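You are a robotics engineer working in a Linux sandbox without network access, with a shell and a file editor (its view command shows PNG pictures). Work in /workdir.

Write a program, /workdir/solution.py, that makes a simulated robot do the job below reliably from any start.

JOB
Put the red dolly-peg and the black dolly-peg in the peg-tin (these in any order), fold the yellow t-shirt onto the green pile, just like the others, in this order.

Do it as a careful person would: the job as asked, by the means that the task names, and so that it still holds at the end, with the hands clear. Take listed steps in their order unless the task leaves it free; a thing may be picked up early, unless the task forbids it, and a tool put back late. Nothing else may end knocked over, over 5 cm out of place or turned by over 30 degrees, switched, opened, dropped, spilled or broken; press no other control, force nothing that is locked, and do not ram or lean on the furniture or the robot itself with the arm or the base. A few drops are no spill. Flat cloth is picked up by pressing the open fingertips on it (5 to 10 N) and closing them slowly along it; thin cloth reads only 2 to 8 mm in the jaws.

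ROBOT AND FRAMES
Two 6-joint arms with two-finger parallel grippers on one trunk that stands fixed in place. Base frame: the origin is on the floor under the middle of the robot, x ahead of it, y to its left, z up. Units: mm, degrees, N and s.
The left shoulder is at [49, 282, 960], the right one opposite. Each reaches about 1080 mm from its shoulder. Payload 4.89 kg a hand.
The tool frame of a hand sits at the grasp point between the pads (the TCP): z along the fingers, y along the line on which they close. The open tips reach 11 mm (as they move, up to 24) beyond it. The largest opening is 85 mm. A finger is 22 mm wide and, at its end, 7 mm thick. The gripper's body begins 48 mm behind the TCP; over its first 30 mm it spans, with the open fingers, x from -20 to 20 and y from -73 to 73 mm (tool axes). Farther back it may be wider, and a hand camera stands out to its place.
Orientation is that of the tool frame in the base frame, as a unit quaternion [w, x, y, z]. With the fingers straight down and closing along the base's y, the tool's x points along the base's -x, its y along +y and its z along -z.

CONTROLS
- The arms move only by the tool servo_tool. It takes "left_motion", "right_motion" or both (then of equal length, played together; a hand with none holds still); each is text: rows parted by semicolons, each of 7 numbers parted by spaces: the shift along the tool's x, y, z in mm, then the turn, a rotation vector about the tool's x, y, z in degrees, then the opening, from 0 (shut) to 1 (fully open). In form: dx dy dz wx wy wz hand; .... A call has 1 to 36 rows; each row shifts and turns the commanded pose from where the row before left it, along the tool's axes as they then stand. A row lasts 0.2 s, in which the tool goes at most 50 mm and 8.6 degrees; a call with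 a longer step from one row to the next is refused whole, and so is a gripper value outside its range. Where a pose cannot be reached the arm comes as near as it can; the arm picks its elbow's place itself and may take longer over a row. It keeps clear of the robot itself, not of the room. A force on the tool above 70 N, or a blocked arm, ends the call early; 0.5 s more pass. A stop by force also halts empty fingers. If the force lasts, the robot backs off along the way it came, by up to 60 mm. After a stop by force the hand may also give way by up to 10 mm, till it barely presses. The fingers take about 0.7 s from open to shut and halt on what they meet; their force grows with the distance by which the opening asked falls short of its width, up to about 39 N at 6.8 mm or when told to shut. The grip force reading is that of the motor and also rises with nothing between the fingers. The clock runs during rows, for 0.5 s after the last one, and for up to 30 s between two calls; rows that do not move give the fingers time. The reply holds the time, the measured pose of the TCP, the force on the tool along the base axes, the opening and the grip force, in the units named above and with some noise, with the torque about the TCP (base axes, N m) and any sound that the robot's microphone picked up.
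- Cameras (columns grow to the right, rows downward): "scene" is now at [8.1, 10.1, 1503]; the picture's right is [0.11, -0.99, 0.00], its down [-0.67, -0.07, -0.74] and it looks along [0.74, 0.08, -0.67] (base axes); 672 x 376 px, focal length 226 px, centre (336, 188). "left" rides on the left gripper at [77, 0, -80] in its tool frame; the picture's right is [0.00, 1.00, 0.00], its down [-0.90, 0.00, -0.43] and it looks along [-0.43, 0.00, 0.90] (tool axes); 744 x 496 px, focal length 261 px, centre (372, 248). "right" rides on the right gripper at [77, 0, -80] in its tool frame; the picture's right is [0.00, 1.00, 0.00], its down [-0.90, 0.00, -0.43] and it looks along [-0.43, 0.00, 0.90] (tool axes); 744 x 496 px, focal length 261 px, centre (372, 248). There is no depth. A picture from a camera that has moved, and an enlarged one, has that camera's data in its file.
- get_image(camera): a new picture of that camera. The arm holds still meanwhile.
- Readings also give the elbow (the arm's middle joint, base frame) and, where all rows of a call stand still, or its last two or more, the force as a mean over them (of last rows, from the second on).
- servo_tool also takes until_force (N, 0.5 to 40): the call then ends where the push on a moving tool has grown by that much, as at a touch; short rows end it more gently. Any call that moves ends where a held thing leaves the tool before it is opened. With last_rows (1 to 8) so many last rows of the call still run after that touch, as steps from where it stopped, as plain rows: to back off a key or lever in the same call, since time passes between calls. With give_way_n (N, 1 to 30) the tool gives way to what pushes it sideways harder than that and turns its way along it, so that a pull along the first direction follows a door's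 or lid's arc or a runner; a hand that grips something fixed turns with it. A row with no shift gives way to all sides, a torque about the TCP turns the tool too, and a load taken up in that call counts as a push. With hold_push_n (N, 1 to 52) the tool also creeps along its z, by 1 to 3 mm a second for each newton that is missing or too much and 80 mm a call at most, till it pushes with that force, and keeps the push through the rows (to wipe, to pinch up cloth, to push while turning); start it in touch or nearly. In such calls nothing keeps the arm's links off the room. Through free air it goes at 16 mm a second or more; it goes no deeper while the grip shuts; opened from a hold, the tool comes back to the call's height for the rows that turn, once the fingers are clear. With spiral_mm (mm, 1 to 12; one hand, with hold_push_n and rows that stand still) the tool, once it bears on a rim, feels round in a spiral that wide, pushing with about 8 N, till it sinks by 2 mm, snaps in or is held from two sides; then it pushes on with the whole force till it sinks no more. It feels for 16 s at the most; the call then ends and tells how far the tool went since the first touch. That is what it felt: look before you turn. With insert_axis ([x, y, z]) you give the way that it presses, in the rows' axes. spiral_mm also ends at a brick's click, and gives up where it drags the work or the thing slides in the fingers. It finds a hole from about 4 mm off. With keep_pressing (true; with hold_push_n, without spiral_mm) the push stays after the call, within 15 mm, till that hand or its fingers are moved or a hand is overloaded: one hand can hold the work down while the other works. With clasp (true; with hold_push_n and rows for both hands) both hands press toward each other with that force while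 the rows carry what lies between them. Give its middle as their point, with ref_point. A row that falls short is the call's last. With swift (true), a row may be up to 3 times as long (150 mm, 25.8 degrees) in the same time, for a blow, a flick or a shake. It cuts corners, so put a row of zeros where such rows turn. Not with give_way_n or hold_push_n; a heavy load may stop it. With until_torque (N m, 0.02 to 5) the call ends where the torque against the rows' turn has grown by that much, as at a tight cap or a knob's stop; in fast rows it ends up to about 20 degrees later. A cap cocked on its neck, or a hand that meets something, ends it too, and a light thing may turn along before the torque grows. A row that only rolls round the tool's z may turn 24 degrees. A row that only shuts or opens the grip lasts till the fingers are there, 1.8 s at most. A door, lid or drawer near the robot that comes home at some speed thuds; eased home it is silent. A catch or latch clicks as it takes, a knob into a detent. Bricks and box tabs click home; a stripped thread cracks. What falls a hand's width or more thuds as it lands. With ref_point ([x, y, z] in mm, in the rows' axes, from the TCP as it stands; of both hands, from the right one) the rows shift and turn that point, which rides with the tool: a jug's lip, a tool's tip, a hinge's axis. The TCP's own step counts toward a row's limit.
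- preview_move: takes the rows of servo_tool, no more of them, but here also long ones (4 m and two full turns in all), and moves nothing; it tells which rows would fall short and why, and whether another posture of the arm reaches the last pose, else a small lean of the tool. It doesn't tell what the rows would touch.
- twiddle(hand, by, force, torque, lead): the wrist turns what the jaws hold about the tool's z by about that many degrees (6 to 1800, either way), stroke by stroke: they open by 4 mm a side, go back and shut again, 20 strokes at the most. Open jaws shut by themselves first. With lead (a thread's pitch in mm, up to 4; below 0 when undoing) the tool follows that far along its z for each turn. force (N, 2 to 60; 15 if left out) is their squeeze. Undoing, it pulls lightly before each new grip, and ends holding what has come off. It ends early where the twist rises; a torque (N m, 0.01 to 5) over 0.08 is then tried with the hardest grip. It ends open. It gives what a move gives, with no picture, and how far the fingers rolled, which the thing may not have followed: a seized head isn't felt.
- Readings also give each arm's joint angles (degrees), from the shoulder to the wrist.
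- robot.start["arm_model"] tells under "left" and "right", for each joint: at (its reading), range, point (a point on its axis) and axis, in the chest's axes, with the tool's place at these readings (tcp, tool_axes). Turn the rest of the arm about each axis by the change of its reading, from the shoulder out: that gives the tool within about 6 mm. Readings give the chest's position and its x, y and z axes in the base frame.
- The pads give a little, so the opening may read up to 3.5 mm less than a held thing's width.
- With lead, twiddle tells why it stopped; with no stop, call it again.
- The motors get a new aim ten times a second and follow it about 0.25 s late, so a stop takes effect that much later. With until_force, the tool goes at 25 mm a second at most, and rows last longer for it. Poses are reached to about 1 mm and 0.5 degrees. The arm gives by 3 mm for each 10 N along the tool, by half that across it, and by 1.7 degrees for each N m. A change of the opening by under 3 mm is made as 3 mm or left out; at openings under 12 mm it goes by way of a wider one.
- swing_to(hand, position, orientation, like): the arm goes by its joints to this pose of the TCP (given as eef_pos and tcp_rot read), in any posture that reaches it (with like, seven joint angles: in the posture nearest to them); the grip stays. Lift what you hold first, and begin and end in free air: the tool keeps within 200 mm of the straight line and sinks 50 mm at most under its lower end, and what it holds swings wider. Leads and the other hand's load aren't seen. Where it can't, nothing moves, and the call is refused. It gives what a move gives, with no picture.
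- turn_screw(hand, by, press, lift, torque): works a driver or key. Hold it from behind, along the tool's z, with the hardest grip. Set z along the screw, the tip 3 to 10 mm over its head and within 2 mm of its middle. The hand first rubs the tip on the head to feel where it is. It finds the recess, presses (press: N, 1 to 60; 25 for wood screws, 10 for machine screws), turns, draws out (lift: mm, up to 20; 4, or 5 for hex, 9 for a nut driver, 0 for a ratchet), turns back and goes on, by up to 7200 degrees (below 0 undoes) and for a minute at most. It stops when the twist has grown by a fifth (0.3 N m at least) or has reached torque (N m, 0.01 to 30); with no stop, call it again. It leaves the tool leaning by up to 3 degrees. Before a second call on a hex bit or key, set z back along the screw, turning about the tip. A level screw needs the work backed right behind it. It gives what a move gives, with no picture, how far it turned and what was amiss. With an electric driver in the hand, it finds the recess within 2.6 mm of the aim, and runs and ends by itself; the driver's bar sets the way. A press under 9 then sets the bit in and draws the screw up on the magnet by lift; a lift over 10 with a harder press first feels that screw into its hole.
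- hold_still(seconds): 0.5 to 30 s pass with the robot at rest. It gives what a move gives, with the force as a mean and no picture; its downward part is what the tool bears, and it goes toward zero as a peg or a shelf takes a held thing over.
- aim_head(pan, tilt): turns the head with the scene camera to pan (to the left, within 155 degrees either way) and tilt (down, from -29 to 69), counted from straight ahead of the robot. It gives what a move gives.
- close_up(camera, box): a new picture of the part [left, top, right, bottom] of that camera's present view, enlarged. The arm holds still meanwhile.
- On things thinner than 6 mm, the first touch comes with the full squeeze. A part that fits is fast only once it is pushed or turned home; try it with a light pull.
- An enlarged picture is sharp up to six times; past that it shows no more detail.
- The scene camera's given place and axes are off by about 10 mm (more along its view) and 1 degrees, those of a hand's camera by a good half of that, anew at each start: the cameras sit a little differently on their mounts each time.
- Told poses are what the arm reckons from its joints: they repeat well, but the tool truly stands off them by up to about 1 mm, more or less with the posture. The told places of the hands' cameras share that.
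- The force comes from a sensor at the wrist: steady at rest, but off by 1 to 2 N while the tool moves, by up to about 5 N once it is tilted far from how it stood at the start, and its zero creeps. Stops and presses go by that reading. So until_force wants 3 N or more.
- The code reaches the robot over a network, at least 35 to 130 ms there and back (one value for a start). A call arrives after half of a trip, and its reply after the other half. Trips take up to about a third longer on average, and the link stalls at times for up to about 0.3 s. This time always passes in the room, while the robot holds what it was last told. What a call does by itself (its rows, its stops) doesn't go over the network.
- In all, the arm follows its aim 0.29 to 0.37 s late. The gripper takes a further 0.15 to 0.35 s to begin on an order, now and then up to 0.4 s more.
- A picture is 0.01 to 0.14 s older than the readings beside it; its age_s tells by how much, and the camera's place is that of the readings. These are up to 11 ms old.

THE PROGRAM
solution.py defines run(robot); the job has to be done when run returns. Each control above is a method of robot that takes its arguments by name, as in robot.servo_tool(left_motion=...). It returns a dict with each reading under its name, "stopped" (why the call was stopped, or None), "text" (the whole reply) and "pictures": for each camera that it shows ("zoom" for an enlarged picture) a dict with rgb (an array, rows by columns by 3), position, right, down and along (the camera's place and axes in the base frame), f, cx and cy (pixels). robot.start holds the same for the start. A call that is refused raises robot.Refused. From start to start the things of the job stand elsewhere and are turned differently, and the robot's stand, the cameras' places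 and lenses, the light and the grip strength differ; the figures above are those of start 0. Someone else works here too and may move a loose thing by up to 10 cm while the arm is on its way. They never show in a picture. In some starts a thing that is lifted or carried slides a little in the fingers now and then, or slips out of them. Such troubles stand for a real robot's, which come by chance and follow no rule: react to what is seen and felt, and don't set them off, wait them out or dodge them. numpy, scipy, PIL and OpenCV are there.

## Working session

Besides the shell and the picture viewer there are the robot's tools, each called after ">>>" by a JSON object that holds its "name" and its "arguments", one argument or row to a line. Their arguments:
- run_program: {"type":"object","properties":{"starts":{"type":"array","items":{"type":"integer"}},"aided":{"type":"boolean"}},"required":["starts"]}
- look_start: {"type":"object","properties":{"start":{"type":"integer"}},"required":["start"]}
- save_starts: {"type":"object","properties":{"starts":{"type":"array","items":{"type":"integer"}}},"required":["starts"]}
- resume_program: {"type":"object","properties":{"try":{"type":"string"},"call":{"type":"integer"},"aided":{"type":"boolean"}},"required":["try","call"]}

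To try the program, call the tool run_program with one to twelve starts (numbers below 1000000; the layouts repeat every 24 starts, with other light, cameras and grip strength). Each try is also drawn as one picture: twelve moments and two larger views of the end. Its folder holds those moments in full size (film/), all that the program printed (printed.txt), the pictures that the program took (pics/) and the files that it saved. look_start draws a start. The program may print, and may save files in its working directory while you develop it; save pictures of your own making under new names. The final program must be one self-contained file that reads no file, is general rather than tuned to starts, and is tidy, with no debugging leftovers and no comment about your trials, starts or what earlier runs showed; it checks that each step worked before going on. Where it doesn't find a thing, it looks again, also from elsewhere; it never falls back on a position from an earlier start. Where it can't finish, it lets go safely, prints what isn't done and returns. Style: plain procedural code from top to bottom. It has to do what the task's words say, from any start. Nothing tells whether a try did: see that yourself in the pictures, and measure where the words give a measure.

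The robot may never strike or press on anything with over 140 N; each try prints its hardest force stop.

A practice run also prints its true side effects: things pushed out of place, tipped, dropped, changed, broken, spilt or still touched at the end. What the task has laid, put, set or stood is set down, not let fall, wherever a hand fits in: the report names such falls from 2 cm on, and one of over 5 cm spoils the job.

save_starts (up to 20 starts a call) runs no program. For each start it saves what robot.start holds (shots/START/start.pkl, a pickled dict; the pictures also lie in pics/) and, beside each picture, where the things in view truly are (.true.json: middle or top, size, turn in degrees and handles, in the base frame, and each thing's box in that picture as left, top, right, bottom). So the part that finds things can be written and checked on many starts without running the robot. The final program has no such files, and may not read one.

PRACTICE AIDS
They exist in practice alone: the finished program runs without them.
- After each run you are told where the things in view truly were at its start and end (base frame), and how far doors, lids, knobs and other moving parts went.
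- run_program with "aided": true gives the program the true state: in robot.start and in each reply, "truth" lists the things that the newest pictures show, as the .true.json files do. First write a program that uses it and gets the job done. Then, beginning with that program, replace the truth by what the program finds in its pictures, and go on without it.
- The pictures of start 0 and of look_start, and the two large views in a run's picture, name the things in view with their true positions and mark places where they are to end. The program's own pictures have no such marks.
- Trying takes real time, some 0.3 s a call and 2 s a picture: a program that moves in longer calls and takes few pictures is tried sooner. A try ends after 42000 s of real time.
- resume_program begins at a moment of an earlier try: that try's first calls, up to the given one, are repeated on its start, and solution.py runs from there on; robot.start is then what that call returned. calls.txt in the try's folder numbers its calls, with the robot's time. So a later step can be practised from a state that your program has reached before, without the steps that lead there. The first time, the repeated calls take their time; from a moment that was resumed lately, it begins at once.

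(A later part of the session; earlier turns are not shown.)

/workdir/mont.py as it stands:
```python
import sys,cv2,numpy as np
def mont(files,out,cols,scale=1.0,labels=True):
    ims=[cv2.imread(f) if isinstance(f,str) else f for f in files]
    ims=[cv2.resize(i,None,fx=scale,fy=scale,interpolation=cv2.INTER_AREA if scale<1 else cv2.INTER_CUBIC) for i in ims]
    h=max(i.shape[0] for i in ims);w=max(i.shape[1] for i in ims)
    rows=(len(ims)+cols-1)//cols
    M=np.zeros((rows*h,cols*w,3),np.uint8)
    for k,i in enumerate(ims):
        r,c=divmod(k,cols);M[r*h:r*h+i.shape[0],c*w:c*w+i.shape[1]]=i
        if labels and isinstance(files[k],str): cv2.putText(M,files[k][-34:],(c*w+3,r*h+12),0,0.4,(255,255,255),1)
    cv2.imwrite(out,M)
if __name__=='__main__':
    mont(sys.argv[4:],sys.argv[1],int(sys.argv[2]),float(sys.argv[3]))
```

```bash
cd /workdir; ls; ls src dev; wc -l src/*; cat src/a_base.py
```

```text
dev
mont.py
pics
runs
shots
solution.py
src
start0
v
dev:
col.py
col2.py
dbg.py
e1.py
e2.py
e3.py
e4.py
lib0.py
t_cal.py
t_peg.py
t_peg2.py
t_peg3.py
t_pile.py
tools.py

src:
a_base.py
b_see.py
c_pegs.py
  215 src/a_base.py
  172 src/b_see.py
  380 src/c_pegs.py
  767 total
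import cv2
import numpy as np
from scipy import ndimage
from scipy.optimize import least_squares
from scipy.spatial.transform import Rotation

HANDS = ("left", "right")
SIDE = {"left": 1.0, "right": -1.0}
OTHER = {"left": "right", "right": "left"}
UP = np.array([0.0, 0.0, 1.0])
FULL_OPENING = 85.0

S = {}


class GiveUp(Exception):
    """A step cannot be finished."""


# ---------------------------------------------------------------- geometry

def unit(v):
    v = np.asarray(v, float)
    return v / max(np.linalg.norm(v), 1e-9)


def heading(v):
    return float(np.degrees(np.arctan2(v[1], v[0])))


def direction(degrees):
    return np.array([np.cos(np.radians(degrees)), np.sin(np.radians(degrees))])


def leftward(v):
    return np.array([-v[1], v[0]])


def wrap(degrees, period=360.0):
    return (degrees + period / 2) % period - period / 2


def spin(axis, degrees):
    return Rotation.from_rotvec(np.multiply.outer(np.radians(degrees), unit(axis))).as_matrix()


def above(xy, height):
    """The point at that height over the table."""
    return np.array([xy[0], xy[1], S["table"] + height])


# ---------------------------------------------------------------- arms

def arm_base(hand):
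    return np.array([60.0, 420.0 * SIDE[hand], 960.0])


def outward(hand, point):
    """The heading from an arm's base to a point."""
    return heading(np.asarray(point)[:2] - arm_base(hand)[:2])


def tool(yaw, pitch=0.0, lean=0.0, toward=0.0):
    """Fingers down, closing across the heading yaw, their tips pitched along it and then leant toward a heading."""
    turned = spin(UP, yaw) @ spin([0, 1, 0], -pitch) @ np.diag([-1.0, 1.0, -1.0])
    return spin([*leftward(direction(toward)), 0], -lean) @ turned


def posture(hand, position, rotation):
    """The stretch in mm that the arm has left at tool poses, the roll of its wrist and how far it is from locking."""
    along, across = rotation[..., 2], rotation[..., 0]
    wrist = position - 242.0 * along - arm_base(hand)
    flat = np.maximum(np.hypot(wrist[..., 0], wrist[..., 1]), 135.0)
    angle = np.arctan2(wrist[..., 1], wrist[..., 0]) + SIDE[hand] * np.arcsin(134.0 / flat)
    link = np.cross(along, np.stack([-np.sin(angle), np.cos(angle), 0 * angle], -1))
    freedom = np.linalg.norm(link, axis=-1)
    link = link / np.maximum(freedom, 1e-6)[..., None]
    roll = np.degrees(np.arctan2((across * np.cross(along, link)).sum(-1), -(across * link).sum(-1)))
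    end = wrist - 100.0 * link
    return 817.0 - np.hypot(end[..., 0] * np.cos(angle) + end[..., 1] * np.sin(angle), end[..., 2]), roll, freedom


def reach_left(hand, position, rotation):
    """The stretch that the arm has left at tool poses; below zero where it cannot take them."""
    stretch, roll, freedom = posture(hand, position, rotation)
    return np.where((np.abs(roll) < 165) & (freedom > 0.35), stretch, -100.0)


def leant_tool(hand, position, yaw, spare=12.0):
    """The most upright tool rotation with that yaw in which the arm reaches a point."""
    for lean in np.arange(0.0, 90.0, 2.0):
        rotation = tool(yaw, 0.0, lean, outward(hand, position))
        if reach_left(hand, position, rotation) >= spare:
            return rotation
    return tool(yaw, 0.0, 60.0, outward(hand, position))


def note(reply):
    S["reply"] = reply
    return reply


def measured(hand):
    w, x, y, z = S["reply"][hand + "_tcp_rot"]
    return np.array(S["reply"][hand + "_eef_pos"], float), Rotation.from_quat([x, y, z, w]).as_matrix()


def grip_width(hand):
    return S["reply"][hand + "_grip_width"]


def place(hand):
    return S["aim"][hand][0].copy()


def row_text(pose, rows):
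    position, rotation = pose[:2]
    lines = []
    for next_position, next_rotation, opening in rows:
        shift = rotation.T @ (next_position - position)
        turn = Rotation.from_matrix(rotation.T @ next_rotation).as_rotvec(degrees=True)
        lines.append(" ".join("%.3f" % v for v in (*shift, *turn, np.clip(opening / FULL_OPENING, 0, 1))))
        position, rotation = next_position, next_rotation
    return "; ".join(lines)


def play(rows, **options):
    """Play rows of (position, rotation, opening in mm) for one or both hands; return why it stopped, if it did."""
    count = len(next(iter(rows.values())))
    for first in range(0, count, 36):
        part = {hand: rows[hand][first:first + 36] for hand in rows}
        texts = {hand + "_motion": row_text(S["aim"][hand], part[hand]) for hand in part}
        reply = note(S["robot"].servo_tool(**texts, **options))
        for hand in part:
            position, rotation = measured(hand)
            astray = np.linalg.norm(position - part[hand][-1][0]) > 9.0
            fresh = reply["stopped"] or astray or "hold_push_n" in options
            S["aim"][hand] = (position, rotation, part[hand][-1][2]) if fresh else part[hand][-1]
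        if reply["stopped"]:
            return reply["stopped"]
    return None


def blend(hand, a, b, share):
    """A pose between two others, with the wrist rolled the way round that its joint allows."""
    position = a[0] + share * (b[0] - a[0])
    swing = Rotation.align_vectors([b[1][:, 2]], [a[1][:, 2]])[0].as_rotvec()
    twist = heading(a[1].T @ Rotation.from_rotvec(-swing).as_matrix() @ b[1][:, 0])
    rolled = posture(hand, *a[:2])[1] - posture(hand, *b[:2])[1]
    twist = rolled + wrap(twist - rolled)
    rotation = Rotation.from_rotvec(share * swing).as_matrix() @ a[1] @ spin(UP, share * twist)
    return position, rotation, a[2] + share * (b[2] - a[2])


def move(ways, speed=220.0, **options):
    """Move hands in step through waypoints (position, rotation, opening); None keeps what is there."""
    swift = speed > 240
    stations = {}
    for hand, way in ways.items():
        stations[hand] = [S["aim"][hand]]
        for point in way if isinstance(way, list) else [way]:
            last = stations[hand][-1]
            stations[hand].append(tuple(old if new is None else np.asarray(new, float) for old, new in zip(last, point)))
    legs = max(len(way) for way in stations.values()) - 1
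    lengths = np.full(legs, 0.05)
    for hand, way in stations.items():
        way += [way[-1]] * (legs + 1 - len(way))
        for k in range(legs):
            turn = 4 * Rotation.from_matrix(way[k][1].T @ blend(hand, way[k], way[k + 1], 0.25)[1]).magnitude()
            lengths[k] = max(lengths[k], np.linalg.norm(way[k + 1][0] - way[k][0]) / (0.2 * speed),
                             np.degrees(turn) / (16.0 if swift else 8.2))
    marks = np.concatenate([[0.0], np.cumsum(lengths)])
    paces = np.ones(int(np.ceil(marks[-1])) + (marks[-1] > 2))
    if len(paces) > 2:
        paces[[0, -1]] = 0.5
    rows = {hand: [] for hand in ways}
    for mark in np.cumsum(paces) / paces.sum() * marks[-1]:
        k = min(np.searchsorted(marks, mark) - 1, legs - 1)
        for hand, way in stations.items():
            rows[hand].append(blend(hand, way[k], way[k + 1], (mark - marks[k]) / lengths[k]))
    return play(rows, **options, **({"swift": True} if swift else {}))


def set_opening(openings, rows=4):
    """Open or shut fingers where the hands stand; the slight shift keeps the rows at their plain length."""
    return play({hand: [(place(hand) + UP * 0.1 * (k + 1), S["aim"][hand][1], opening) for k in range(rows)]
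                 for hand, opening in openings.items()})


def parked(hand):
    """A waypoint beside the robot, out of the scene camera's view of the table."""
    return np.array([540.0, 610.0 * SIDE[hand], 1130.0]), tool(0.0), None


def withdraw(hands, height=150.0):
    """Raise hands straight up and park them."""
    ways = {}
    for hand in hands:
        lifted = place(hand)
        lifted[2] = max(lifted[2], S["table"] + height)
        ways[hand] = [(lifted, None, None), parked(hand)]
    move(ways, speed=450.0)


def tip_reach(opening):
    """How far the fingertips stand out beyond the TCP at an opening."""
    return np.sqrt(57.0 ** 2 - (opening / 2 - 5.5) ** 2) - 32.8


def begin(robot):
    S.clear()
    S.update(robot=robot, table=740.0, white={}, whole={}, mount={camera: np.zeros(6) for camera in (*HANDS, "scene")})
    note(robot.start)
    S["aim"] = {hand: (*measured(hand), min(grip_width(hand), FULL_OPENING)) for hand in HANDS}
```

```bash
cd /workdir; cat src/b_see.py
```

```text
# ---------------------------------------------------------------- pictures

def take(camera, around=None):
    """A picture of a camera, enlarged to hold the given points if there are any."""
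    robot = S["robot"]
    if around is None:
        picture = dict(robot.get_image(camera=camera)["pictures"][camera], camera=camera)
        S["whole"][camera] = picture
        return picture
    whole = S["whole"][camera] if camera == "scene" else take(camera)
    pixels = project(whole, around)
    size = whole["rgb"].shape[1::-1]
    low = np.clip(pixels.min(0), 0, np.subtract(size, 40))
    high = np.clip(pixels.max(0), low + 40, size)
    reply = robot.close_up(camera=camera, box=[int(v) for v in (*low, *high)])
    return dict(reply["pictures"]["zoom"], camera=camera)


def camera_pose(picture, mounts=None):
    error = (mounts or S["mount"])[picture["camera"]]
    axes = np.stack([picture["right"], picture["down"], picture["along"]], 1)
    return picture["position"] + axes @ error[:3], axes @ Rotation.from_rotvec(error[3:], degrees=True).as_matrix()


def project(picture, points):
    origin, axes = camera_pose(picture)
    local = (np.asarray(points, float) - origin) @ axes
    depth = np.maximum(local[..., 2:], 1.0)
    return picture["f"] * local[..., :2] / depth + (picture["cx"] - 0.5, picture["cy"] - 0.5)


def rays(picture, pixels, mounts=None):
    origin, axes = camera_pose(picture, mounts)
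    flat = (np.asarray(pixels, float) - (picture["cx"] - 0.5, picture["cy"] - 0.5)) / picture["f"]
    return origin, np.concatenate([flat, np.ones_like(flat[..., :1])], -1) @ axes.T


def on_level(picture, pixels, z, mounts=None):
    origin, ways = rays(picture, pixels, mounts)
    return origin[:2] + ways[..., :2] * (z - origin[2]) / ways[..., 2:]


def grid(low, high, step):
    return np.stack(np.meshgrid(np.arange(low[0], high[0], step), np.arange(low[1], high[1], step), indexing="ij"), -1)


def resample(picture, image, points):
    pixels = project(picture, points).astype(np.float32)
    return cv2.remap(image.astype(np.float32), pixels[..., 0], pixels[..., 1], cv2.INTER_LINEAR)


def from_above(picture, image, cells, z):
    return resample(picture, image, np.concatenate([cells, np.full_like(cells[..., :1], z)], -1))


def table_colour(picture):
    """The colour of the bare table in a picture, which serves as its white."""
    seen = from_above(picture, picture["rgb"], grid((620, -500), (1100, 600), 4.0), S["table"]).reshape(-1, 3)
    seen = seen[seen.min(1) > 60]
    tint = -np.diff(np.log(seen), axis=1)
    seen = seen[(np.abs(tint - (0.05, 0.09)) < 0.2).all(1)]
    return np.median(seen, 0) if len(seen) > 200 else np.array([165.0, 155.0, 140.0])


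def colours(picture):
    """Masks of the colours that the job's things have."""
    if "masks" not in picture:
        if picture["camera"] not in S["white"]:
            S["white"][picture["camera"]] = table_colour(picture)
        rgb = cv2.GaussianBlur(picture["rgb"].astype(np.float32), (0, 0), 0.9) / S["white"][picture["camera"]]
        logs = np.log(rgb + 0.025)
        rg, gb, light = logs[..., 0] - logs[..., 1], logs[..., 1] - logs[..., 2], rgb.max(2)
        neutral = np.hypot(rg, gb) < 0.16
        picture["masks"] = dict(
            yellow=(gb > 0.24) & (gb - 1.5 * rg > 0.13) & (rg > -0.02),
            green=(rg < -0.11) & (gb > 0.08),
            purple=(rg > 0.04) & (gb < -0.14) & (rg > -0.3 * gb) & (light > 0.2),
            blue=(rg + gb < -0.38) & (gb < 0.72 * rg) & (rg < -0.1),
            red=(rg > 0.33) & (gb < 0.4 * rg),
            black=np.hypot(rg, gb) < 0.25,
            soot=(np.abs(rg) < 0.16) & (gb > -0.17) & (gb < 0.12) & (rg + gb > -0.23) & (light < 0.5),
            bare=neutral & (light > 0.55),
            grey=neutral & (light > 0.38),
            light=light)
    return picture["masks"]


def blobs(mask, least=1):
    """The connected parts of a mask, the largest first."""
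    labels, count = ndimage.label(mask)
    sizes = np.bincount(labels.ravel(), minlength=count + 1)
    return [labels == k for k in np.argsort(-sizes) if k and sizes[k] >= least]


def disc(radius):
    size = 2 * int(round(radius)) + 1
    return cv2.getStructuringElement(cv2.MORPH_ELLIPSE, (size, size))


def morph(mask, operation, radius):
    return cv2.morphologyEx(mask.astype(np.uint8), operation, disc(radius)) > 0


def rectangle(points):
    """Middle, long and short size and the heading of the long side of the least rectangle round points."""
    middle, sizes, angle = cv2.minAreaRect(np.asarray(points, np.float32))
    return np.array(middle), max(sizes), min(sizes), wrap(angle + (0 if sizes[0] >= sizes[1] else 90), 180)


# ---------------------------------------------------------------- camera calibration

def texture(picture, cells, z, colour):
    """The fine pattern of a level surface seen from above, and where it is seen."""
    masks = colours(picture)
    seen = morph(from_above(picture, masks[colour], cells, z) > 0.5, cv2.MORPH_CLOSE, 2)
    seen = morph(seen, cv2.MORPH_ERODE, 5).astype(np.float32)
    shade = from_above(picture, np.log(picture["rgb"].mean(2) + 4.0), cells, z) * seen
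    fine, coarse = (cv2.GaussianBlur(shade, (0, 0), s) / (cv2.GaussianBlur(seen, (0, 0), s) + 1e-4) for s in (1.3, 5))
    return np.clip(fine - coarse, -0.06, 0.06) * seen, seen


def texture_pairs(first, second, search, half=18):
    """Cell indices at which two patterns show the same spot."""
    pairs = []
    edge = half + search
    for i in range(edge, first[0].shape[0] - edge, half):
        for j in range(edge, first[0].shape[1] - edge, half + 6):
            patch = np.s_[i - half:i + half + 1, j - half:j + half + 1]
            if min(first[1][patch].mean(), second[1][patch].mean()) < 0.8:
                continue
            score = cv2.matchTemplate(second[0][i - edge:i + edge + 1, j - edge:j + edge + 1], first[0][patch],
                                      cv2.TM_CCOEFF_NORMED)
            a, b = np.unravel_index(score.argmax(), score.shape)
            if score[a, b] < 0.5 or not (0 < a < 2 * search and 0 < b < 2 * search):
                continue
            fine = [(low - high) / (2 * (low + high - 2 * score[a, b]) - 1e-9)
                    for low, high in (score[[a - 1, a + 1], b], score[a, [b - 1, b + 1]])]
            pairs.append((i, j, i + a - search + fine[0], j + b - search + fine[1]))
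    return np.array(pairs).reshape(-1, 4)


def calibrate(pictures):
    """Find how the cameras sit on their mounts, from table and floor patterns that several pictures share."""
    cameras = list(S["mount"])
    spread = np.array([[10, 10, 15, 1, 1, 1] if camera == "scene" else [6, 6, 6, 0.6, 0.6, 0.6] for camera in cameras])
    surfaces = ((S["table"], (560, -800), (1200, 900), 2.0, "bare"), (0.0, (100, -1000), (700, 1000), 5.0, "grey"))
    for search in (16, 6):
        links = []
        for z, low, high, step, colour in surfaces:
            cells = grid(low, high, step)
            used = [p for p in pictures if z > 0 or p["camera"] != "scene"]
            patterns = [texture(picture, cells, z, colour) for picture in used]
            for a in range(len(used)):
                for b in range(a):
                    pairs = texture_pairs(patterns[a], patterns[b], search if z > 0 else search // 2 + 1)
                    if len(pairs):
                        spots = [np.c_[low + step * part, np.full(len(part), z)] for part in (pairs[:, :2], pairs[:, 2:])]
                        links.append((used[a], project(used[a], spots[0]), used[b], project(used[b], spots[1]), z, step))

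        def misfit(errors):
            mounts = dict(zip(cameras, errors.reshape(-1, 6) * spread))
            gaps = [(on_level(a, in_a, z, mounts) - on_level(b, in_b, z, mounts)).ravel() / step
                    for a, in_a, b, in_b, z, step in links]
            return np.concatenate(gaps + [0.5 * errors])

        errors = (np.array([S["mount"][camera] for camera in cameras]) / spread).ravel()
        for scale in (3.0, 0.7):
            errors = least_squares(misfit, errors, loss="cauchy", f_scale=scale, max_nfev=15).x
        S["mount"] = dict(zip(cameras, errors.reshape(-1, 6) * spread))
    return np.mean(np.abs(misfit(errors)) < 1.0)
```

```bash
cd /workdir; cat src/c_pegs.py; cat dev/dbg.py dev/tools.py dev/e4.py
```

```text
# ---------------------------------------------------------------- the room

PEG_LENGTH, PEG_WIDTH = 100.0, 16.0
BOX_SIZES = {"blue": (165.0, 96.0, 40.0), "green": (202.0, 170.0, 40.0)}


def table_view():
    """An enlarged scene picture of the table."""
    near, right, left = S.get("edges", (560.0, -800.0, 800.0))
    return take("scene", [above((x, y), 0.0) for x in (near - 20, 1250.0) for y in (right + 100, left)])


def table_ends(picture):
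    """The table's right and left ends."""
    cells = grid((640, -1300), (1150, 1300), 5.0)
    top = np.any([colours(picture)[colour] for colour in ("bare", "green", "yellow")], 0)
    ys = cells[0, :, 1][blobs(from_above(picture, top, cells, S["table"]).mean(0) > 0.3)[0]]
    return ys[0], ys[-1]


def table_front(pictures, middle):
    """The table's near edge, where pictures from above turn from floor to table."""
    cells = grid((450, middle - 300), (720, middle + 300), 2.0)
    light = np.median(np.hstack([from_above(p, colours(p)["light"], cells, S["table"]) for p in pictures]), axis=1)
    return cells[np.argmax(light[4:] - light[:-4]) + 2, 0, 0]


def on_table(picture):
    """The pixels that show the table or what stands on it."""
    near, right, left = S["edges"]
    pixels = np.stack(np.meshgrid(*map(np.arange, picture["rgb"].shape[1::-1])), -1)
    spots = on_level(picture, pixels, S["table"])
    return ((spots > (near - 5, right)) & (spots < (1350.0, left))).all(-1) & (rays(picture, pixels)[1][..., 2] < -0.2)


def box_outline(box, level):
    """Points round a box (x, y, heading, length, width, height) with rounded corners, at a height over the table."""
    ahead = direction(box[2])
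    arc = np.stack([direction(a) for a in np.arange(7.5, 360, 15)])
    local = np.sign(arc) * (np.array(box[3:5]) / 2 - 12.0) + 12.0 * arc
    return np.c_[box[:2] + local @ np.stack([ahead, leftward(ahead)]), np.full(len(arc), S["table"] + level)]


def find_box(picture, colour):
    """The tin (blue) or the pile (green) as (x, y, heading, length, width, height), or None."""
    masks = colours(picture)
    parts = blobs(morph(masks[colour] & on_table(picture), cv2.MORPH_CLOSE, 2), 60)
    if not parts:
        return None
    pixels = np.argwhere(parts[0])[:, ::-1]
    sizes = np.array(BOX_SIZES[colour])
    middle, _, _, angle = rectangle(on_level(picture, pixels, S["table"] + sizes[2] / 2))
    probes = np.stack([direction(a) for a in np.arange(0, 360, 7.5)], 1)
    extent = (pixels @ probes).max(0) + 0.5
    pixel_size = np.linalg.norm(above(middle, 0.0) - picture["position"]) / picture["f"]

    def misfit(box):
        outline = project(picture, np.concatenate([box_outline(box, 0.0), box_outline(box, box[5])]))
        return np.concatenate([((outline @ probes).max(0) - extent) * pixel_size, (box[3:] - sizes) * (3, 3, 5)])

    fits = [least_squares(misfit, [*middle, angle + turn, *sizes], loss="soft_l1", f_scale=2.0) for turn in (0, 45, 90)]
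    best = min(fits, key=lambda fit: fit.cost)
    return best.x if np.abs(best.fun).mean() < 4.0 else None


def find_pile(picture):
    """The pile as a box whose heading points to the collars."""
    box = find_box(picture, "green")
    if box is None:
        return None
    cells = grid(box[:2] - 110, box[:2] + 110, 2.0)
    printed = from_above(picture, colours(picture)["purple"], cells, S["table"] + box[5]) > 0.5
    to_collar = box[:2] - cells[printed].mean(0) if printed.sum() > 30 else np.array([1.0, 0.0])
    box[2] = wrap(box[2] + (0 if direction(box[2]) @ to_collar > 0 else 180))
    return box


def in_box(box, points, margin=0.0):
    ahead = direction(box[2])
    local = (np.asarray(points)[..., :2] - box[:2]) @ np.stack([ahead, leftward(ahead)], 1)
    return (np.abs(local) < box[3:5] / 2 + margin).all(-1)


def bar_scores(image, step, angle):
    """How much more of an image's value lies on a peg-sized bar than round it, for every place of the bar."""
    offsets = grid((-66, -66), (66 + step, 66 + step), step)
    along, across = np.abs(offsets @ direction(angle)), np.abs(offsets @ leftward(direction(angle)))
    bar = np.clip(PEG_LENGTH / 2 + 1 - along, 0, 2) * np.clip(PEG_WIDTH / 2 + 1 - across, 0, 2)
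    border = ((along < 45) & (across > 13) & (across < 20)) | ((along > 55) & (along < 63) & (across < 8))
    return cv2.filter2D(image, -1, (bar / bar.sum() - border / border.sum()).astype(np.float32))


def best_bar(picture, image, low, high, z, allowed):
    """The score, the middle and the heading of the likeliest peg at a level, among the allowed places."""
    angles = np.arange(0.0, 180.0, 7.5)
    for step in (2.0, 1.0):
        cells = grid(low, high, step)
        seen = from_above(picture, image, cells, z)
        scores = np.stack([bar_scores(seen, step, angle) for angle in angles]) * allowed(cells)
        k, i, j = np.unravel_index(scores.argmax(), scores.shape)
        low, high, angle = cells[i, j] - 75, cells[i, j] + 75, angles[k]
        angles = angle + np.arange(-6.0, 6.1, 1.5)
    return scores[k, i, j], np.array([*cells[i, j], z]), angle


def peg_likeness(picture, colour):
    masks = colours(picture)
    if colour == "red":
        return masks["red"].astype(np.float32)
    return np.clip((0.55 - masks["light"]) / 0.25, 0, 1) * masks["black"]


def find_peg(picture, colour, near=None):
    """A peg on the table or on the pile as (middle, heading), or None."""
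    front, right, left = S["edges"]
    pile, z = S["pile"], S["table"] + PEG_WIDTH / 2
    low, high = np.array([front - 60, right]), np.array([1300.0, left])
    if near is not None:
        low, high = np.maximum(low, near[:2] - 190), np.minimum(high, near[:2] + 190)
    likeness = peg_likeness(picture, colour)

    def free(cells):
        return ((cells[..., 0] > front + 8) & (cells[..., 1] > right + 20) & (cells[..., 1] < left - 20)
                & ~in_box(S["tin"], cells, 15.0) & ~in_box(pile, cells, 8.0))

    score, middle, angle = max(
        best_bar(picture, likeness, low, high, z, free),
        best_bar(picture, likeness, pile[:2] - 190, pile[:2] + 190, z + pile[5], lambda cells: in_box(pile, cells, -5.0)),
        key=lambda bar: bar[0])
    return (middle, angle) if score > 0.45 else None


def survey():
    """Calibrate the cameras, and find the table, the pile and the tin."""
    robot = S["robot"]
    note(robot.aim_head(pan=4.0, tilt=37.0))
    move({hand: parked(hand) for hand in HANDS}, speed=450.0)
    whole = take("scene")
    pictures = [table_view()]
    S["white"]["scene"] = table_colour(pictures[0])
    middle = 0.5 * np.mean(table_ends(whole))
    for x, apart, height, yaw, pitch in ((680, 220, 340, 0, -8), (660, 200, 260, 45, 0), (720, 200, 260, -45, -5),
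                                         (660, 170, 170, 0, 10)):
        move({hand: (above((x, middle + apart * SIDE[hand]), height), tool(-SIDE[hand] * yaw, pitch), FULL_OPENING)
              for hand in HANDS}, speed=400.0)
        note(robot.hold_still(seconds=0.5))
        pictures += [take(hand) for hand in HANDS]
    if calibrate(pictures) < 0.5:
        print("The cameras' calibration is poor.")
    S["edges"] = (table_front(pictures[1:3], middle), *table_ends(whole))
    withdraw(HANDS)
    for attempt in range(3):
        picture = table_view() if attempt == 0 else hand_view("right", (700.0 + 120 * attempt, S["edges"][1] + 330), 380.0)
        for name, box in (("pile", find_pile(picture)), ("tin", find_box(picture, "blue"))):
            if box is not None and name not in S:
                S[name] = box
        if "pile" in S and "tin" in S:
            return
    raise GiveUp("the pile or the tin was not found")


def hand_view(hand, spot, height, yaw=0.0):
    """A hand camera's picture of a spot on the table, from about that height."""
    position = above(spot, height)
    for _ in range(40):
        rotation = leant_tool(hand, position, yaw)
        if np.degrees(np.arccos(-rotation[2, 2])) < 16 and reach_left(hand, position, rotation) > 0:
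            break
        position[:2] -= 15.0 * direction(outward(hand, position))
    move({hand: (position, rotation, FULL_OPENING)}, speed=400.0)
    return take(hand)


# ---------------------------------------------------------------- pegs

def hand_shape(opening):
    """Points on the outside of a gripper, in its tool frame."""
    half = opening / 2
    sections = np.array([(tip_reach(opening), 11, half + 7), (-12, 11, half + 14), (-27, 14, half + 32), (-48, 20, 58),
                         (-66, 20, 69), (-90, 38, 69)])
    levels = np.arange(sections[0, 0], -91, -9.0)
    thick, wide = (np.interp(-levels, -sections[:, 0], sections[:, k]) for k in (1, 2))
    points = [(a * min(t, 20 if abs(b) == 1 else 40), b * w, z) for z, t, w in zip(levels, thick, wide)
              for a in (-1, 1) for b in (-1, -0.5, 0.5, 1)]
    points += [(x, y, z) for x in (62, 95) for y in (-16, 16) for z in (-68, -110)]
    points += [(-68, y, z) for y in (-22, 22) for z in (-92, -135)]
    return np.array(points, float)


def box_distance(box, points):
    """How far points lie outside a box's outline; below zero inside it."""
    ahead = direction(box[2])
    local = np.abs((points[..., :2] - box[:2]) @ np.stack([ahead, leftward(ahead)], 1)) - (box[3:5] / 2 - 12.0)
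    return np.linalg.norm(np.maximum(local, 0), axis=-1) + np.minimum(local.max(-1), 0) - 12.0


def tin_clearance(points):
    """The least gap that each set of points keeps to the tin's floor and wall and to the pile."""
    tin, pile = S["tin"], S["pile"]
    height = points[..., 2] - S["table"]
    wall = np.hypot(np.maximum(np.abs(box_distance(tin, points) + 1.5) - 1.5, 0), np.maximum(height - tin[5], 0))
    inside = box_distance(tin, points) < 0
    shirts = np.hypot(np.maximum(box_distance(pile, points), 0), np.maximum(height - pile[5], 0))
    return np.minimum(np.minimum(wall, shirts), np.where(inside, 3 * (height - 4.0), height)).min(-1)


def peg_grip(middle, yaw, pitch, offset):
    """The tool pose that holds a lying peg at an offset along it, with the tips just clear of what it lies on."""
    rotation = spin(UP, yaw) @ spin([0, 1, 0], -pitch) @ tool(0.0)
    angle = np.radians(np.abs(pitch))
    depth = tip_reach(PEG_WIDTH) - (6.5 - 11.0 * np.sin(angle)) / np.cos(angle)
    along = spin(UP, yaw)[..., 0] * np.asarray(offset)[..., None]
    return middle + along - rotation[..., 2] * np.asarray(depth)[..., None], rotation


def plan_placing(lying, peg=None, grip=None):
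    """The grip (pitch, offset) and the tool pose that lay a peg low and clear in the tin, beside one lying there."""
    tin = S["tin"]
    random = np.random.default_rng(0)
    across = leftward(direction(tin[2]))
    across *= np.sign(across @ direction(outward("right", tin)))
    low = np.array([-25.0, -25.0, -35.0, -50.0, 1.0, -25.0, -22.0])
    high = np.array([25.0, 25.0, 35.0, 50.0, 18.0, 25.0, 22.0])
    if grip is not None:
        low[5:] = high[5:] = grip
    shape = hand_shape(PEG_WIDTH + 12)
    best = None
    for flip in (0.0, 180.0):
        samples = random.uniform(low, high, (2500, 7))
        for spread in (0.12, 0.05, 0.0):
            lengthwise, sideways, turn, roll, gap, pitch, offset = samples.T
            yaw = tin[2] + flip + turn
            axis = spin(UP, yaw)[..., 0]
            middle = np.c_[tin[:2] + np.outer(lengthwise, direction(tin[2])) + np.outer(sideways, across),
                           S["table"] + 4.0 + PEG_WIDTH / 2 + gap]
            position, rotation = peg_grip(middle, yaw, pitch, offset)
            rolled = Rotation.from_rotvec(axis * roll[:, None], degrees=True).as_matrix()
            position, rotation = middle + (rolled @ (position - middle)[..., None])[..., 0], rolled @ rotation
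            stretch = np.minimum(reach_left("right", position, rotation), reach_left("right", position + 45 * UP, rotation))
            if peg is not None:
                picks = [reach_left("right", *peg_grip(peg[0], peg[1] + turned + 0 * yaw, pitch, offset)) for turned in (0, 180)]
                stretch = np.minimum(stretch, np.maximum(*picks) - 12.0)
            ends = middle[:, None] + axis[:, None] * np.array([-1.0, 1.0])[:, None] * (PEG_LENGTH / 2 - 4)
            room = np.minimum(-box_distance(tin, ends).max(-1) - 13.0,
                              tin_clearance(position[:, None] + shape @ rotation.transpose(0, 2, 1)))
            if lying is None:
                crowding = 0.1 * np.abs(sideways - 20.0)
            else:
                off_line = (ends[..., :2] - lying[0][:2]) @ leftward(direction(lying[1]))
                crowding = 0.2 * np.clip(22.0 - (off_line * np.sign(off_line.sum(-1))[:, None]).min(-1), 0, 25)
            merit = (np.minimum(room, 9.0) - 0.25 * gap - crowding - 0.05 * np.abs(pitch)
                     - 0.05 * np.abs(offset) - 0.03 * np.abs(roll) + 2.0 * np.minimum(stretch - 5.0, 0))
            order = np.argsort(-merit)[:25]
            k = order[0]
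            if stretch[k] > 2 and room[k] > 2 and (best is None or merit[k] > best[0]):
                best = merit[k], (pitch[k], offset[k]), position[k], rotation[k]
            samples = np.clip(np.repeat(samples[order], 40, 0) + random.normal(size=(1000, 7)) * spread * (high - low), low, high)
    return best and best[1:]


def look_for_peg(colour):
    """Find a peg with the scene camera, else with the hands' cameras."""
    peg = find_peg(table_view(), colour)
    for hand in HANDS:
        if peg is None:
            peg = find_peg(hand_view(hand, (760.0, np.mean(S["edges"][1:]) + 220 * SIDE[hand]), 330.0), colour)
            withdraw([hand])
    return peg


def pick_peg(hand, colour, peg, grip):
    """Take a peg up from where a close look shows it; tell whether it is held."""
    for looks in range(4):
        poses = [peg_grip(peg[0], peg[1] + turned, *grip) for turned in (0.0, 180.0)]
        position, rotation = max(poses, key=lambda pose: min(reach_left(hand, *pose), 15) - 0.01 * abs(posture(hand, *pose)[1])
                                 - 5 * looks * np.abs(pose[1] - S["aim"][hand][1]).sum())
        if reach_left(hand, position, rotation) < 3:
            return False
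        hover = position + 75.0 * UP
        if looks and np.linalg.norm(hover - place(hand)) < 14.0:
            break
        move({hand: [(hover + 50 * UP * (place(hand)[2] > hover[2] + 60), rotation, 60.0), (hover, None, None)]}, speed=350.0)
        peg = find_peg(take(hand), colour, peg[0])
        if peg is None:
            return False
    else:
        return False
    move({hand: [(position + 45 * UP, rotation, 31.0), (position + 14 * UP, None, None)]}, speed=100.0)
    move({hand: (position, None, None)}, speed=25.0, until_force=6.0)
    set_opening({hand: 0.0}, rows=6)
    move({hand: (above(position, 95.0 + position[2] - S["table"] - 26), None, None)}, speed=120.0)
    return holds_peg(hand)


def holds_peg(hand):
    return 8.0 < grip_width(hand) < 22.0


def relay_peg(hand, colour, peg):
    """Bring a peg to where the right hand can take it in any grip."""
    other = find_peg(table_view(), "black" if colour == "red" else "red")
    spots = [np.array([x, S["pile"][1] + y]) for y in (270.0, 340.0) for x in (720.0, 790.0, 670.0)]
    spots = [spot for spot in spots if other is None or np.linalg.norm(spot - other[0][:2]) > 110] or spots
    spot = min(spots, key=lambda spot: abs(spot[1]))
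    spot = above((spot[0], max(spot[1], -120.0) if hand == "left" else spot[1]), PEG_WIDTH / 2)
    for pitch in (0.0, 15.0, 30.0):
        if max(reach_left(hand, *peg_grip(peg[0], peg[1] + turned, pitch, 0.0)) for turned in (0, 180)) > 15:
            break
    if pick_peg(hand, colour, peg, (pitch, 0.0)):
        position, rotation = peg_grip(spot, outward(hand, spot) / 2, pitch, 0.0)
        move({hand: [(position + 85 * UP, rotation, None), (position + 12 * UP, None, None)]}, speed=160.0)
        move({hand: (position, None, None)}, speed=25.0, until_force=4.0)
    set_opening({hand: 34.0})
    withdraw([hand])


def lay_peg_in_tin(lying, grip):
    """Carry the held peg to the tin, as it now stands, and let go of it on the tin's floor; tell whether that was done."""
    for attempt in range(3):
        plan = plan_placing(lying, grip=grip)
        if plan is None:
            raise GiveUp("the tin is out of reach")
        position, rotation = plan[1:]
        back = np.array([*direction(outward("right", position)), 0.0])
        if attempt == 0:
            move({"right": (np.array([*(position - 230 * back)[:2], S["table"] + 130]), rotation, None)}, speed=200.0)
        if not holds_peg("right"):
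            return False
        seen = find_box(take("right"), "blue")
        if seen is None or np.linalg.norm(seen[:2] - S["tin"][:2]) < 12:
            break
        S["tin"] = seen
    move({"right": [(position + 80 * UP - 25 * back, rotation, None), (position + 45 * UP, None, None)]}, speed=160.0)
    if not holds_peg("right"):
        return False
    move({"right": (position, None, None)}, speed=25.0, until_force=4.0)
    set_opening({"right": PEG_WIDTH + 12}, rows=5)
    move({"right": [(place("right") + 45 * UP, None, None), (position + 110 * UP - 60 * back, None, None)]}, speed=100.0)
    return True


def peg_in_tin(colour):
    """Look into the tin from close by; return the peg as (middle, heading) if it lies there."""
    tin = S["tin"]
    spot = above(tin[:2] - 150 * direction(outward("right", tin)), 230.0)
    move({"right": (spot, leant_tool("right", spot, outward("right", spot)), FULL_OPENING)}, speed=350.0)
    picture = take("right", np.concatenate([box_outline(tin, -20.0), box_outline(tin, 70.0)]))
    likeness = colours(picture)["red" if colour == "red" else "soot"]
    score, middle, angle = best_bar(picture, likeness, tin[:2] - 150, tin[:2] + 150, S["table"] + 14.0,
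                                    lambda cells: in_box(tin, cells))
    return (middle, angle) if score > 0.3 else None


def put_pegs_in_tin():
    """Put both pegs in the tin; return the colours of those that are not there."""
    waiting, lying = ["red", "black"], None
    for _ in range(10):
        if not waiting:
            break
        colour = waiting[0]
        seen = find_box(table_view(), "blue")
        S["tin"] = S["tin"] if seen is None else seen
        peg = look_for_peg(colour)
        released = False
        if peg is not None:
            plan = plan_placing(lying, peg=peg)
            if plan is None:
                relay_peg("left" if peg[0][1] > 0 else "right", colour, peg)
                continue
            released = pick_peg("right", colour, peg, plan[0]) and lay_peg_in_tin(lying, plan[0])
        seen = peg_in_tin(colour) if released or peg is None else None
        withdraw(["right"])
        if seen is not None or (released and find_peg(table_view(), colour) is None):
            waiting.remove(colour)
            lying = seen
        else:
            waiting.reverse()
    return waiting


# ---- development only
import time, pickle
def _wrap_robot(robot):
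    class W:
        Refused = robot.Refused
        start = robot.start
        def __getattr__(self, name):
            f = getattr(robot, name)
            def call(**kw):
                t = time.time(); r = f(**kw); LOG['n'] += 1
                if r.get('truth'): LOG['truth'] = r['truth']
                if name in ('servo_tool', 'hold_still', 'swing_to'):
                    hs = [h for h in HANDS if h + '_motion' in kw] or HANDS
                    n = max([kw[h + '_motion'].count(';') + 1 for h in HANDS if h + '_motion' in kw] or [0])
                    LOG['lines'].append('#%d t=%.1f real %.0f rows %d %s ' % (LOG['n'], r['clock'], time.time() - t, n, {k: v for k, v in kw.items() if 'motion' not in k} or '') + ' '.join('%s %s F%s w%.1f g%.0f' % (h[0], r[h + '_eef_pos'], r[h + '_force'], r[h + '_grip_width'], r[h + '_finger_force']) for h in hs) + ' ' + (r['stopped'] or '')[:90] + ''.join(' | ' + l for l in r['text'].split('\n') if any(w in l for w in ('short', 'sound', 'heard', 'clear', 'slid', 'left the'))))
                elif name in ('get_image', 'close_up'):
                    y = [t for t in r.get('truth') or [] if 'yellow' in t['name']]
                    LOG['lines'].append('#%d %s %s ' % (LOG['n'], name, kw['camera']) + (str({k: (np.array(v).astype(int).tolist() if k != 'lies_open' else v) for k, v in y[0].items() if k not in ('name', 'box', 'corners')}) if y else ''))
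                    p = dict(list(r['pictures'].values())[0]) if len(r['pictures']) == 1 else dict(r['pictures']['zoom' if name == 'close_up' else kw['camera']])
                    p['png'] = cv2.imencode('.png', p.pop('rgb')[..., ::-1])[1]
                    p.update(n=LOG['n'], camera=kw['camera'], truth=r.get('truth'), reply={k: v for k, v in S['reply'].items() if k not in ('pictures', 'text', 'arm_model', 'truth')}, tag=LOG['tag'], table=S['table'], mount={k: v.copy() for k, v in S['mount'].items()}, white=dict(S['white']))
                    LOG['pics'].append(p)
                return r
            return call
    return W()
LOG = dict(n=0, lines=[], pics=[], tag='', truth=None, data={})
def say(*a):
    LOG['lines'].append('   ' + ' '.join(str(np.round(x, 1).tolist() if isinstance(x, (np.ndarray, float, np.floating)) else x) for x in a))
def tag(t):
    LOG['tag'] = t; say('==', t)
def truth(name):
    return [t for t in LOG['truth'] if name in t['name']][0]
def run(robot):
    t0 = time.time(); LOG['truth'] = robot.start.get('truth')
    try:
        main(_wrap_robot(robot))
    except Exception:
        import traceback; say(traceback.format_exc()); print(traceback.format_exc()[-500:])
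    finally:
        open('log.txt', 'w').write('\n'.join(LOG['lines']) + '\n')
        pickle.dump(dict(pics=LOG['pics'], data=LOG['data']), open('pics.pkl', 'wb'))
        print('real %.0f' % (time.time() - t0))
import pickle,numpy as np,cv2,sys,glob,os
sys.path.insert(0,'/workdir')
from mont import mont
def load(d):
    D=pickle.load(open(f'/workdir/runs/{d}/pics.pkl','rb'))
    for p in D['pics']: p['rgb']=np.ascontiguousarray(cv2.imdecode(p['png'],1)[...,::-1])
    return D
def bgr(p,label=None):
    im=np.ascontiguousarray((p['rgb'] if isinstance(p,dict) else p)[...,::-1])
    if label is None and isinstance(p,dict): label='%d %s'%(p['n'],p['tag'])
    if label: cv2.putText(im,label,(4,22),0,.7,(0,0,0),4);cv2.putText(im,label,(4,22),0,.7,(255,255,255),1)
    return im
def runs(n):
    return sorted([os.path.basename(d) for d in glob.glob('/workdir/runs/%03d_*'%n)],key=lambda s:int(s.split('start')[1].split('_')[0]))
def main(robot):
    begin(robot)
    survey()
    say('edges', S['edges'], 'tin', S['tin'], 'pile', S['pile'])
    print('left over', put_pegs_in_tin())
```

```bash
cd /workdir; ls runs | head -40; ls runs/005* | head -30; cat dev/e3.py | head -80; ls shots/0 shots/0/pics; cat shots/0/pics/*scene*.true.json | head -150
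```

```text
003_start0
004_start0
004_start24
005_start0
005_start1
005_start10
005_start12
005_start13
005_start18
005_start20
005_start21
005_start23
005_start3
005_start5
005_start9
006_start0
006_start1
006_start12
006_start13
006_start19
006_start20
006_start21
006_start22
006_start23
006_start3
006_start5
006_start9
runs/005_start0:
calls.txt
film
film.png
log.txt
pics
pics.pkl
printed.txt
solution.py

runs/005_start1:
calls.txt
film
film.png
log.txt
pics
pics.pkl
printed.txt
solution.py

runs/005_start10:
calls.txt
film
film.png
log.txt
pics
pics.pkl
printed.txt
solution.py

def main(robot):
    begin(robot)
    move({h: ([560, 600 * SIDE[h], 1130], tool(0), None) for h in HANDS})
    robot.get_image(camera='scene')
    p = robot.start['pictures']['scene']
    w = p['f'] * 0.75
    robot.close_up(camera='scene', box=[int(336 - w), int(188 - w * .56), int(336 + w), int(188 + w * .56)])
    py = (truth('red')['centre'][1] + truth('black')['centre'][1]) / 2
    for k, (x, dy, z, yaw, pitch) in enumerate([(680, 220, 1080, 0, -8), (660, 200, 1000, 45, 0), (720, 200, 1000, -45, -5), (660, 170, 900, 0, 10)]):
        move({h: ([x, py * .7 + dy * SIDE[h], z], tool(-SIDE[h] * yaw, pitch), None) for h in HANDS})
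        for h in HANDS: robot.get_image(camera=h)
    move({'left': ([600, 600, 1050], tool(0), None), 'right': ([640, -130 + py, 800], tool(0), None)})
    for w in (85, 60, 40, 20, 0):
        move({'right': (above(place('right'), 35), None, w)})
        note(robot.hold_still(seconds=0.5))
        move({'right': (above(place('right'), 0), None, w)}, speed=15, until_force=6)
        r = note(robot.hold_still(seconds=0.5)); say('touch', w, r['right_eef_pos'], r['right_mean force'], r['right_grip_width'], tip_reach(w))
        if w in (40, 0): robot.get_image(camera='right')
    move({'right': (above(place('right'), 100), None, 0)})
    for yaw, w in ((0, 0), (0, 30), (90, 30)):
        move({'right': ([650, 0, 1150], tool(yaw, 35), w)})
        note(robot.hold_still(seconds=1))
        robot.close_up(camera='scene', box=[256, 0, 416, 160])
shots/0:
pics
start.pkl

shots/0/pics:
000_left.json
000_left.png
000_left.true.json
000_right.json
000_right.png
000_right.true.json
000_scene.json
000_scene.png
000_scene.true.json
{"time_s": 0.0, "things": [{"name": "red dolly-peg", "centre": [729.0, 54.0, 748.0], "size": [100.0, 16.0, 16.0], "yaw": 180.0, "tilt": 0, "foot_top_z": [740.0, 756.0], "box": [338, 194, 343, 212]}, {"name": "peg tin", "top": [1048.0, -340.0, 744.0], "size": [164.0, 94.0], "yaw": -94.0}, {"name": "black dolly-peg", "centre": [738.0, -31.0, 748.0], "size": [100.0, 16.0, 16.0], "yaw": 94.0, "tilt": 0, "foot_top_z": [740.0, 756.0], "box": [348, 200, 369, 205]}, {"name": "yellow harvest t-shirt", "centre": [835.0, 323.0, 766.0], "corners": [[903.0, 207.0, 747.0], [900.0, 418.0, 748.0], [739.0, 390.0, 745.0], [747.0, 273.0, 763.0]], "top_z": 813.0, "own_corners": [[850.0, 312.0, 741.0], [835.0, 377.0, 741.0], [825.0, 418.0, 745.0], [876.0, 233.0, 741.0]], "lies_open":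 0.24, "neck": [869.0, 433.0, 741.0], "box": [262, 171, 314, 198]}, {"name": "folded harvest t-shirt", "centre": [765.0, -362.0, 771.0], "size": [189.0, 229.0, 21.0], "yaw": -101.0, "tilt": 0, "foot_top_z": [761.0, 782.0], "box": [411, 183, 452, 222]}, {"name": "folded harvest t-shirt", "centre": [763.0, -362.0, 750.0], "size": [189.0, 229.0, 21.0], "yaw": -104.0, "tilt": 0, "foot_top_z": [738.0, 762.0], "box": [408, 195, 448, 226]}]}
```

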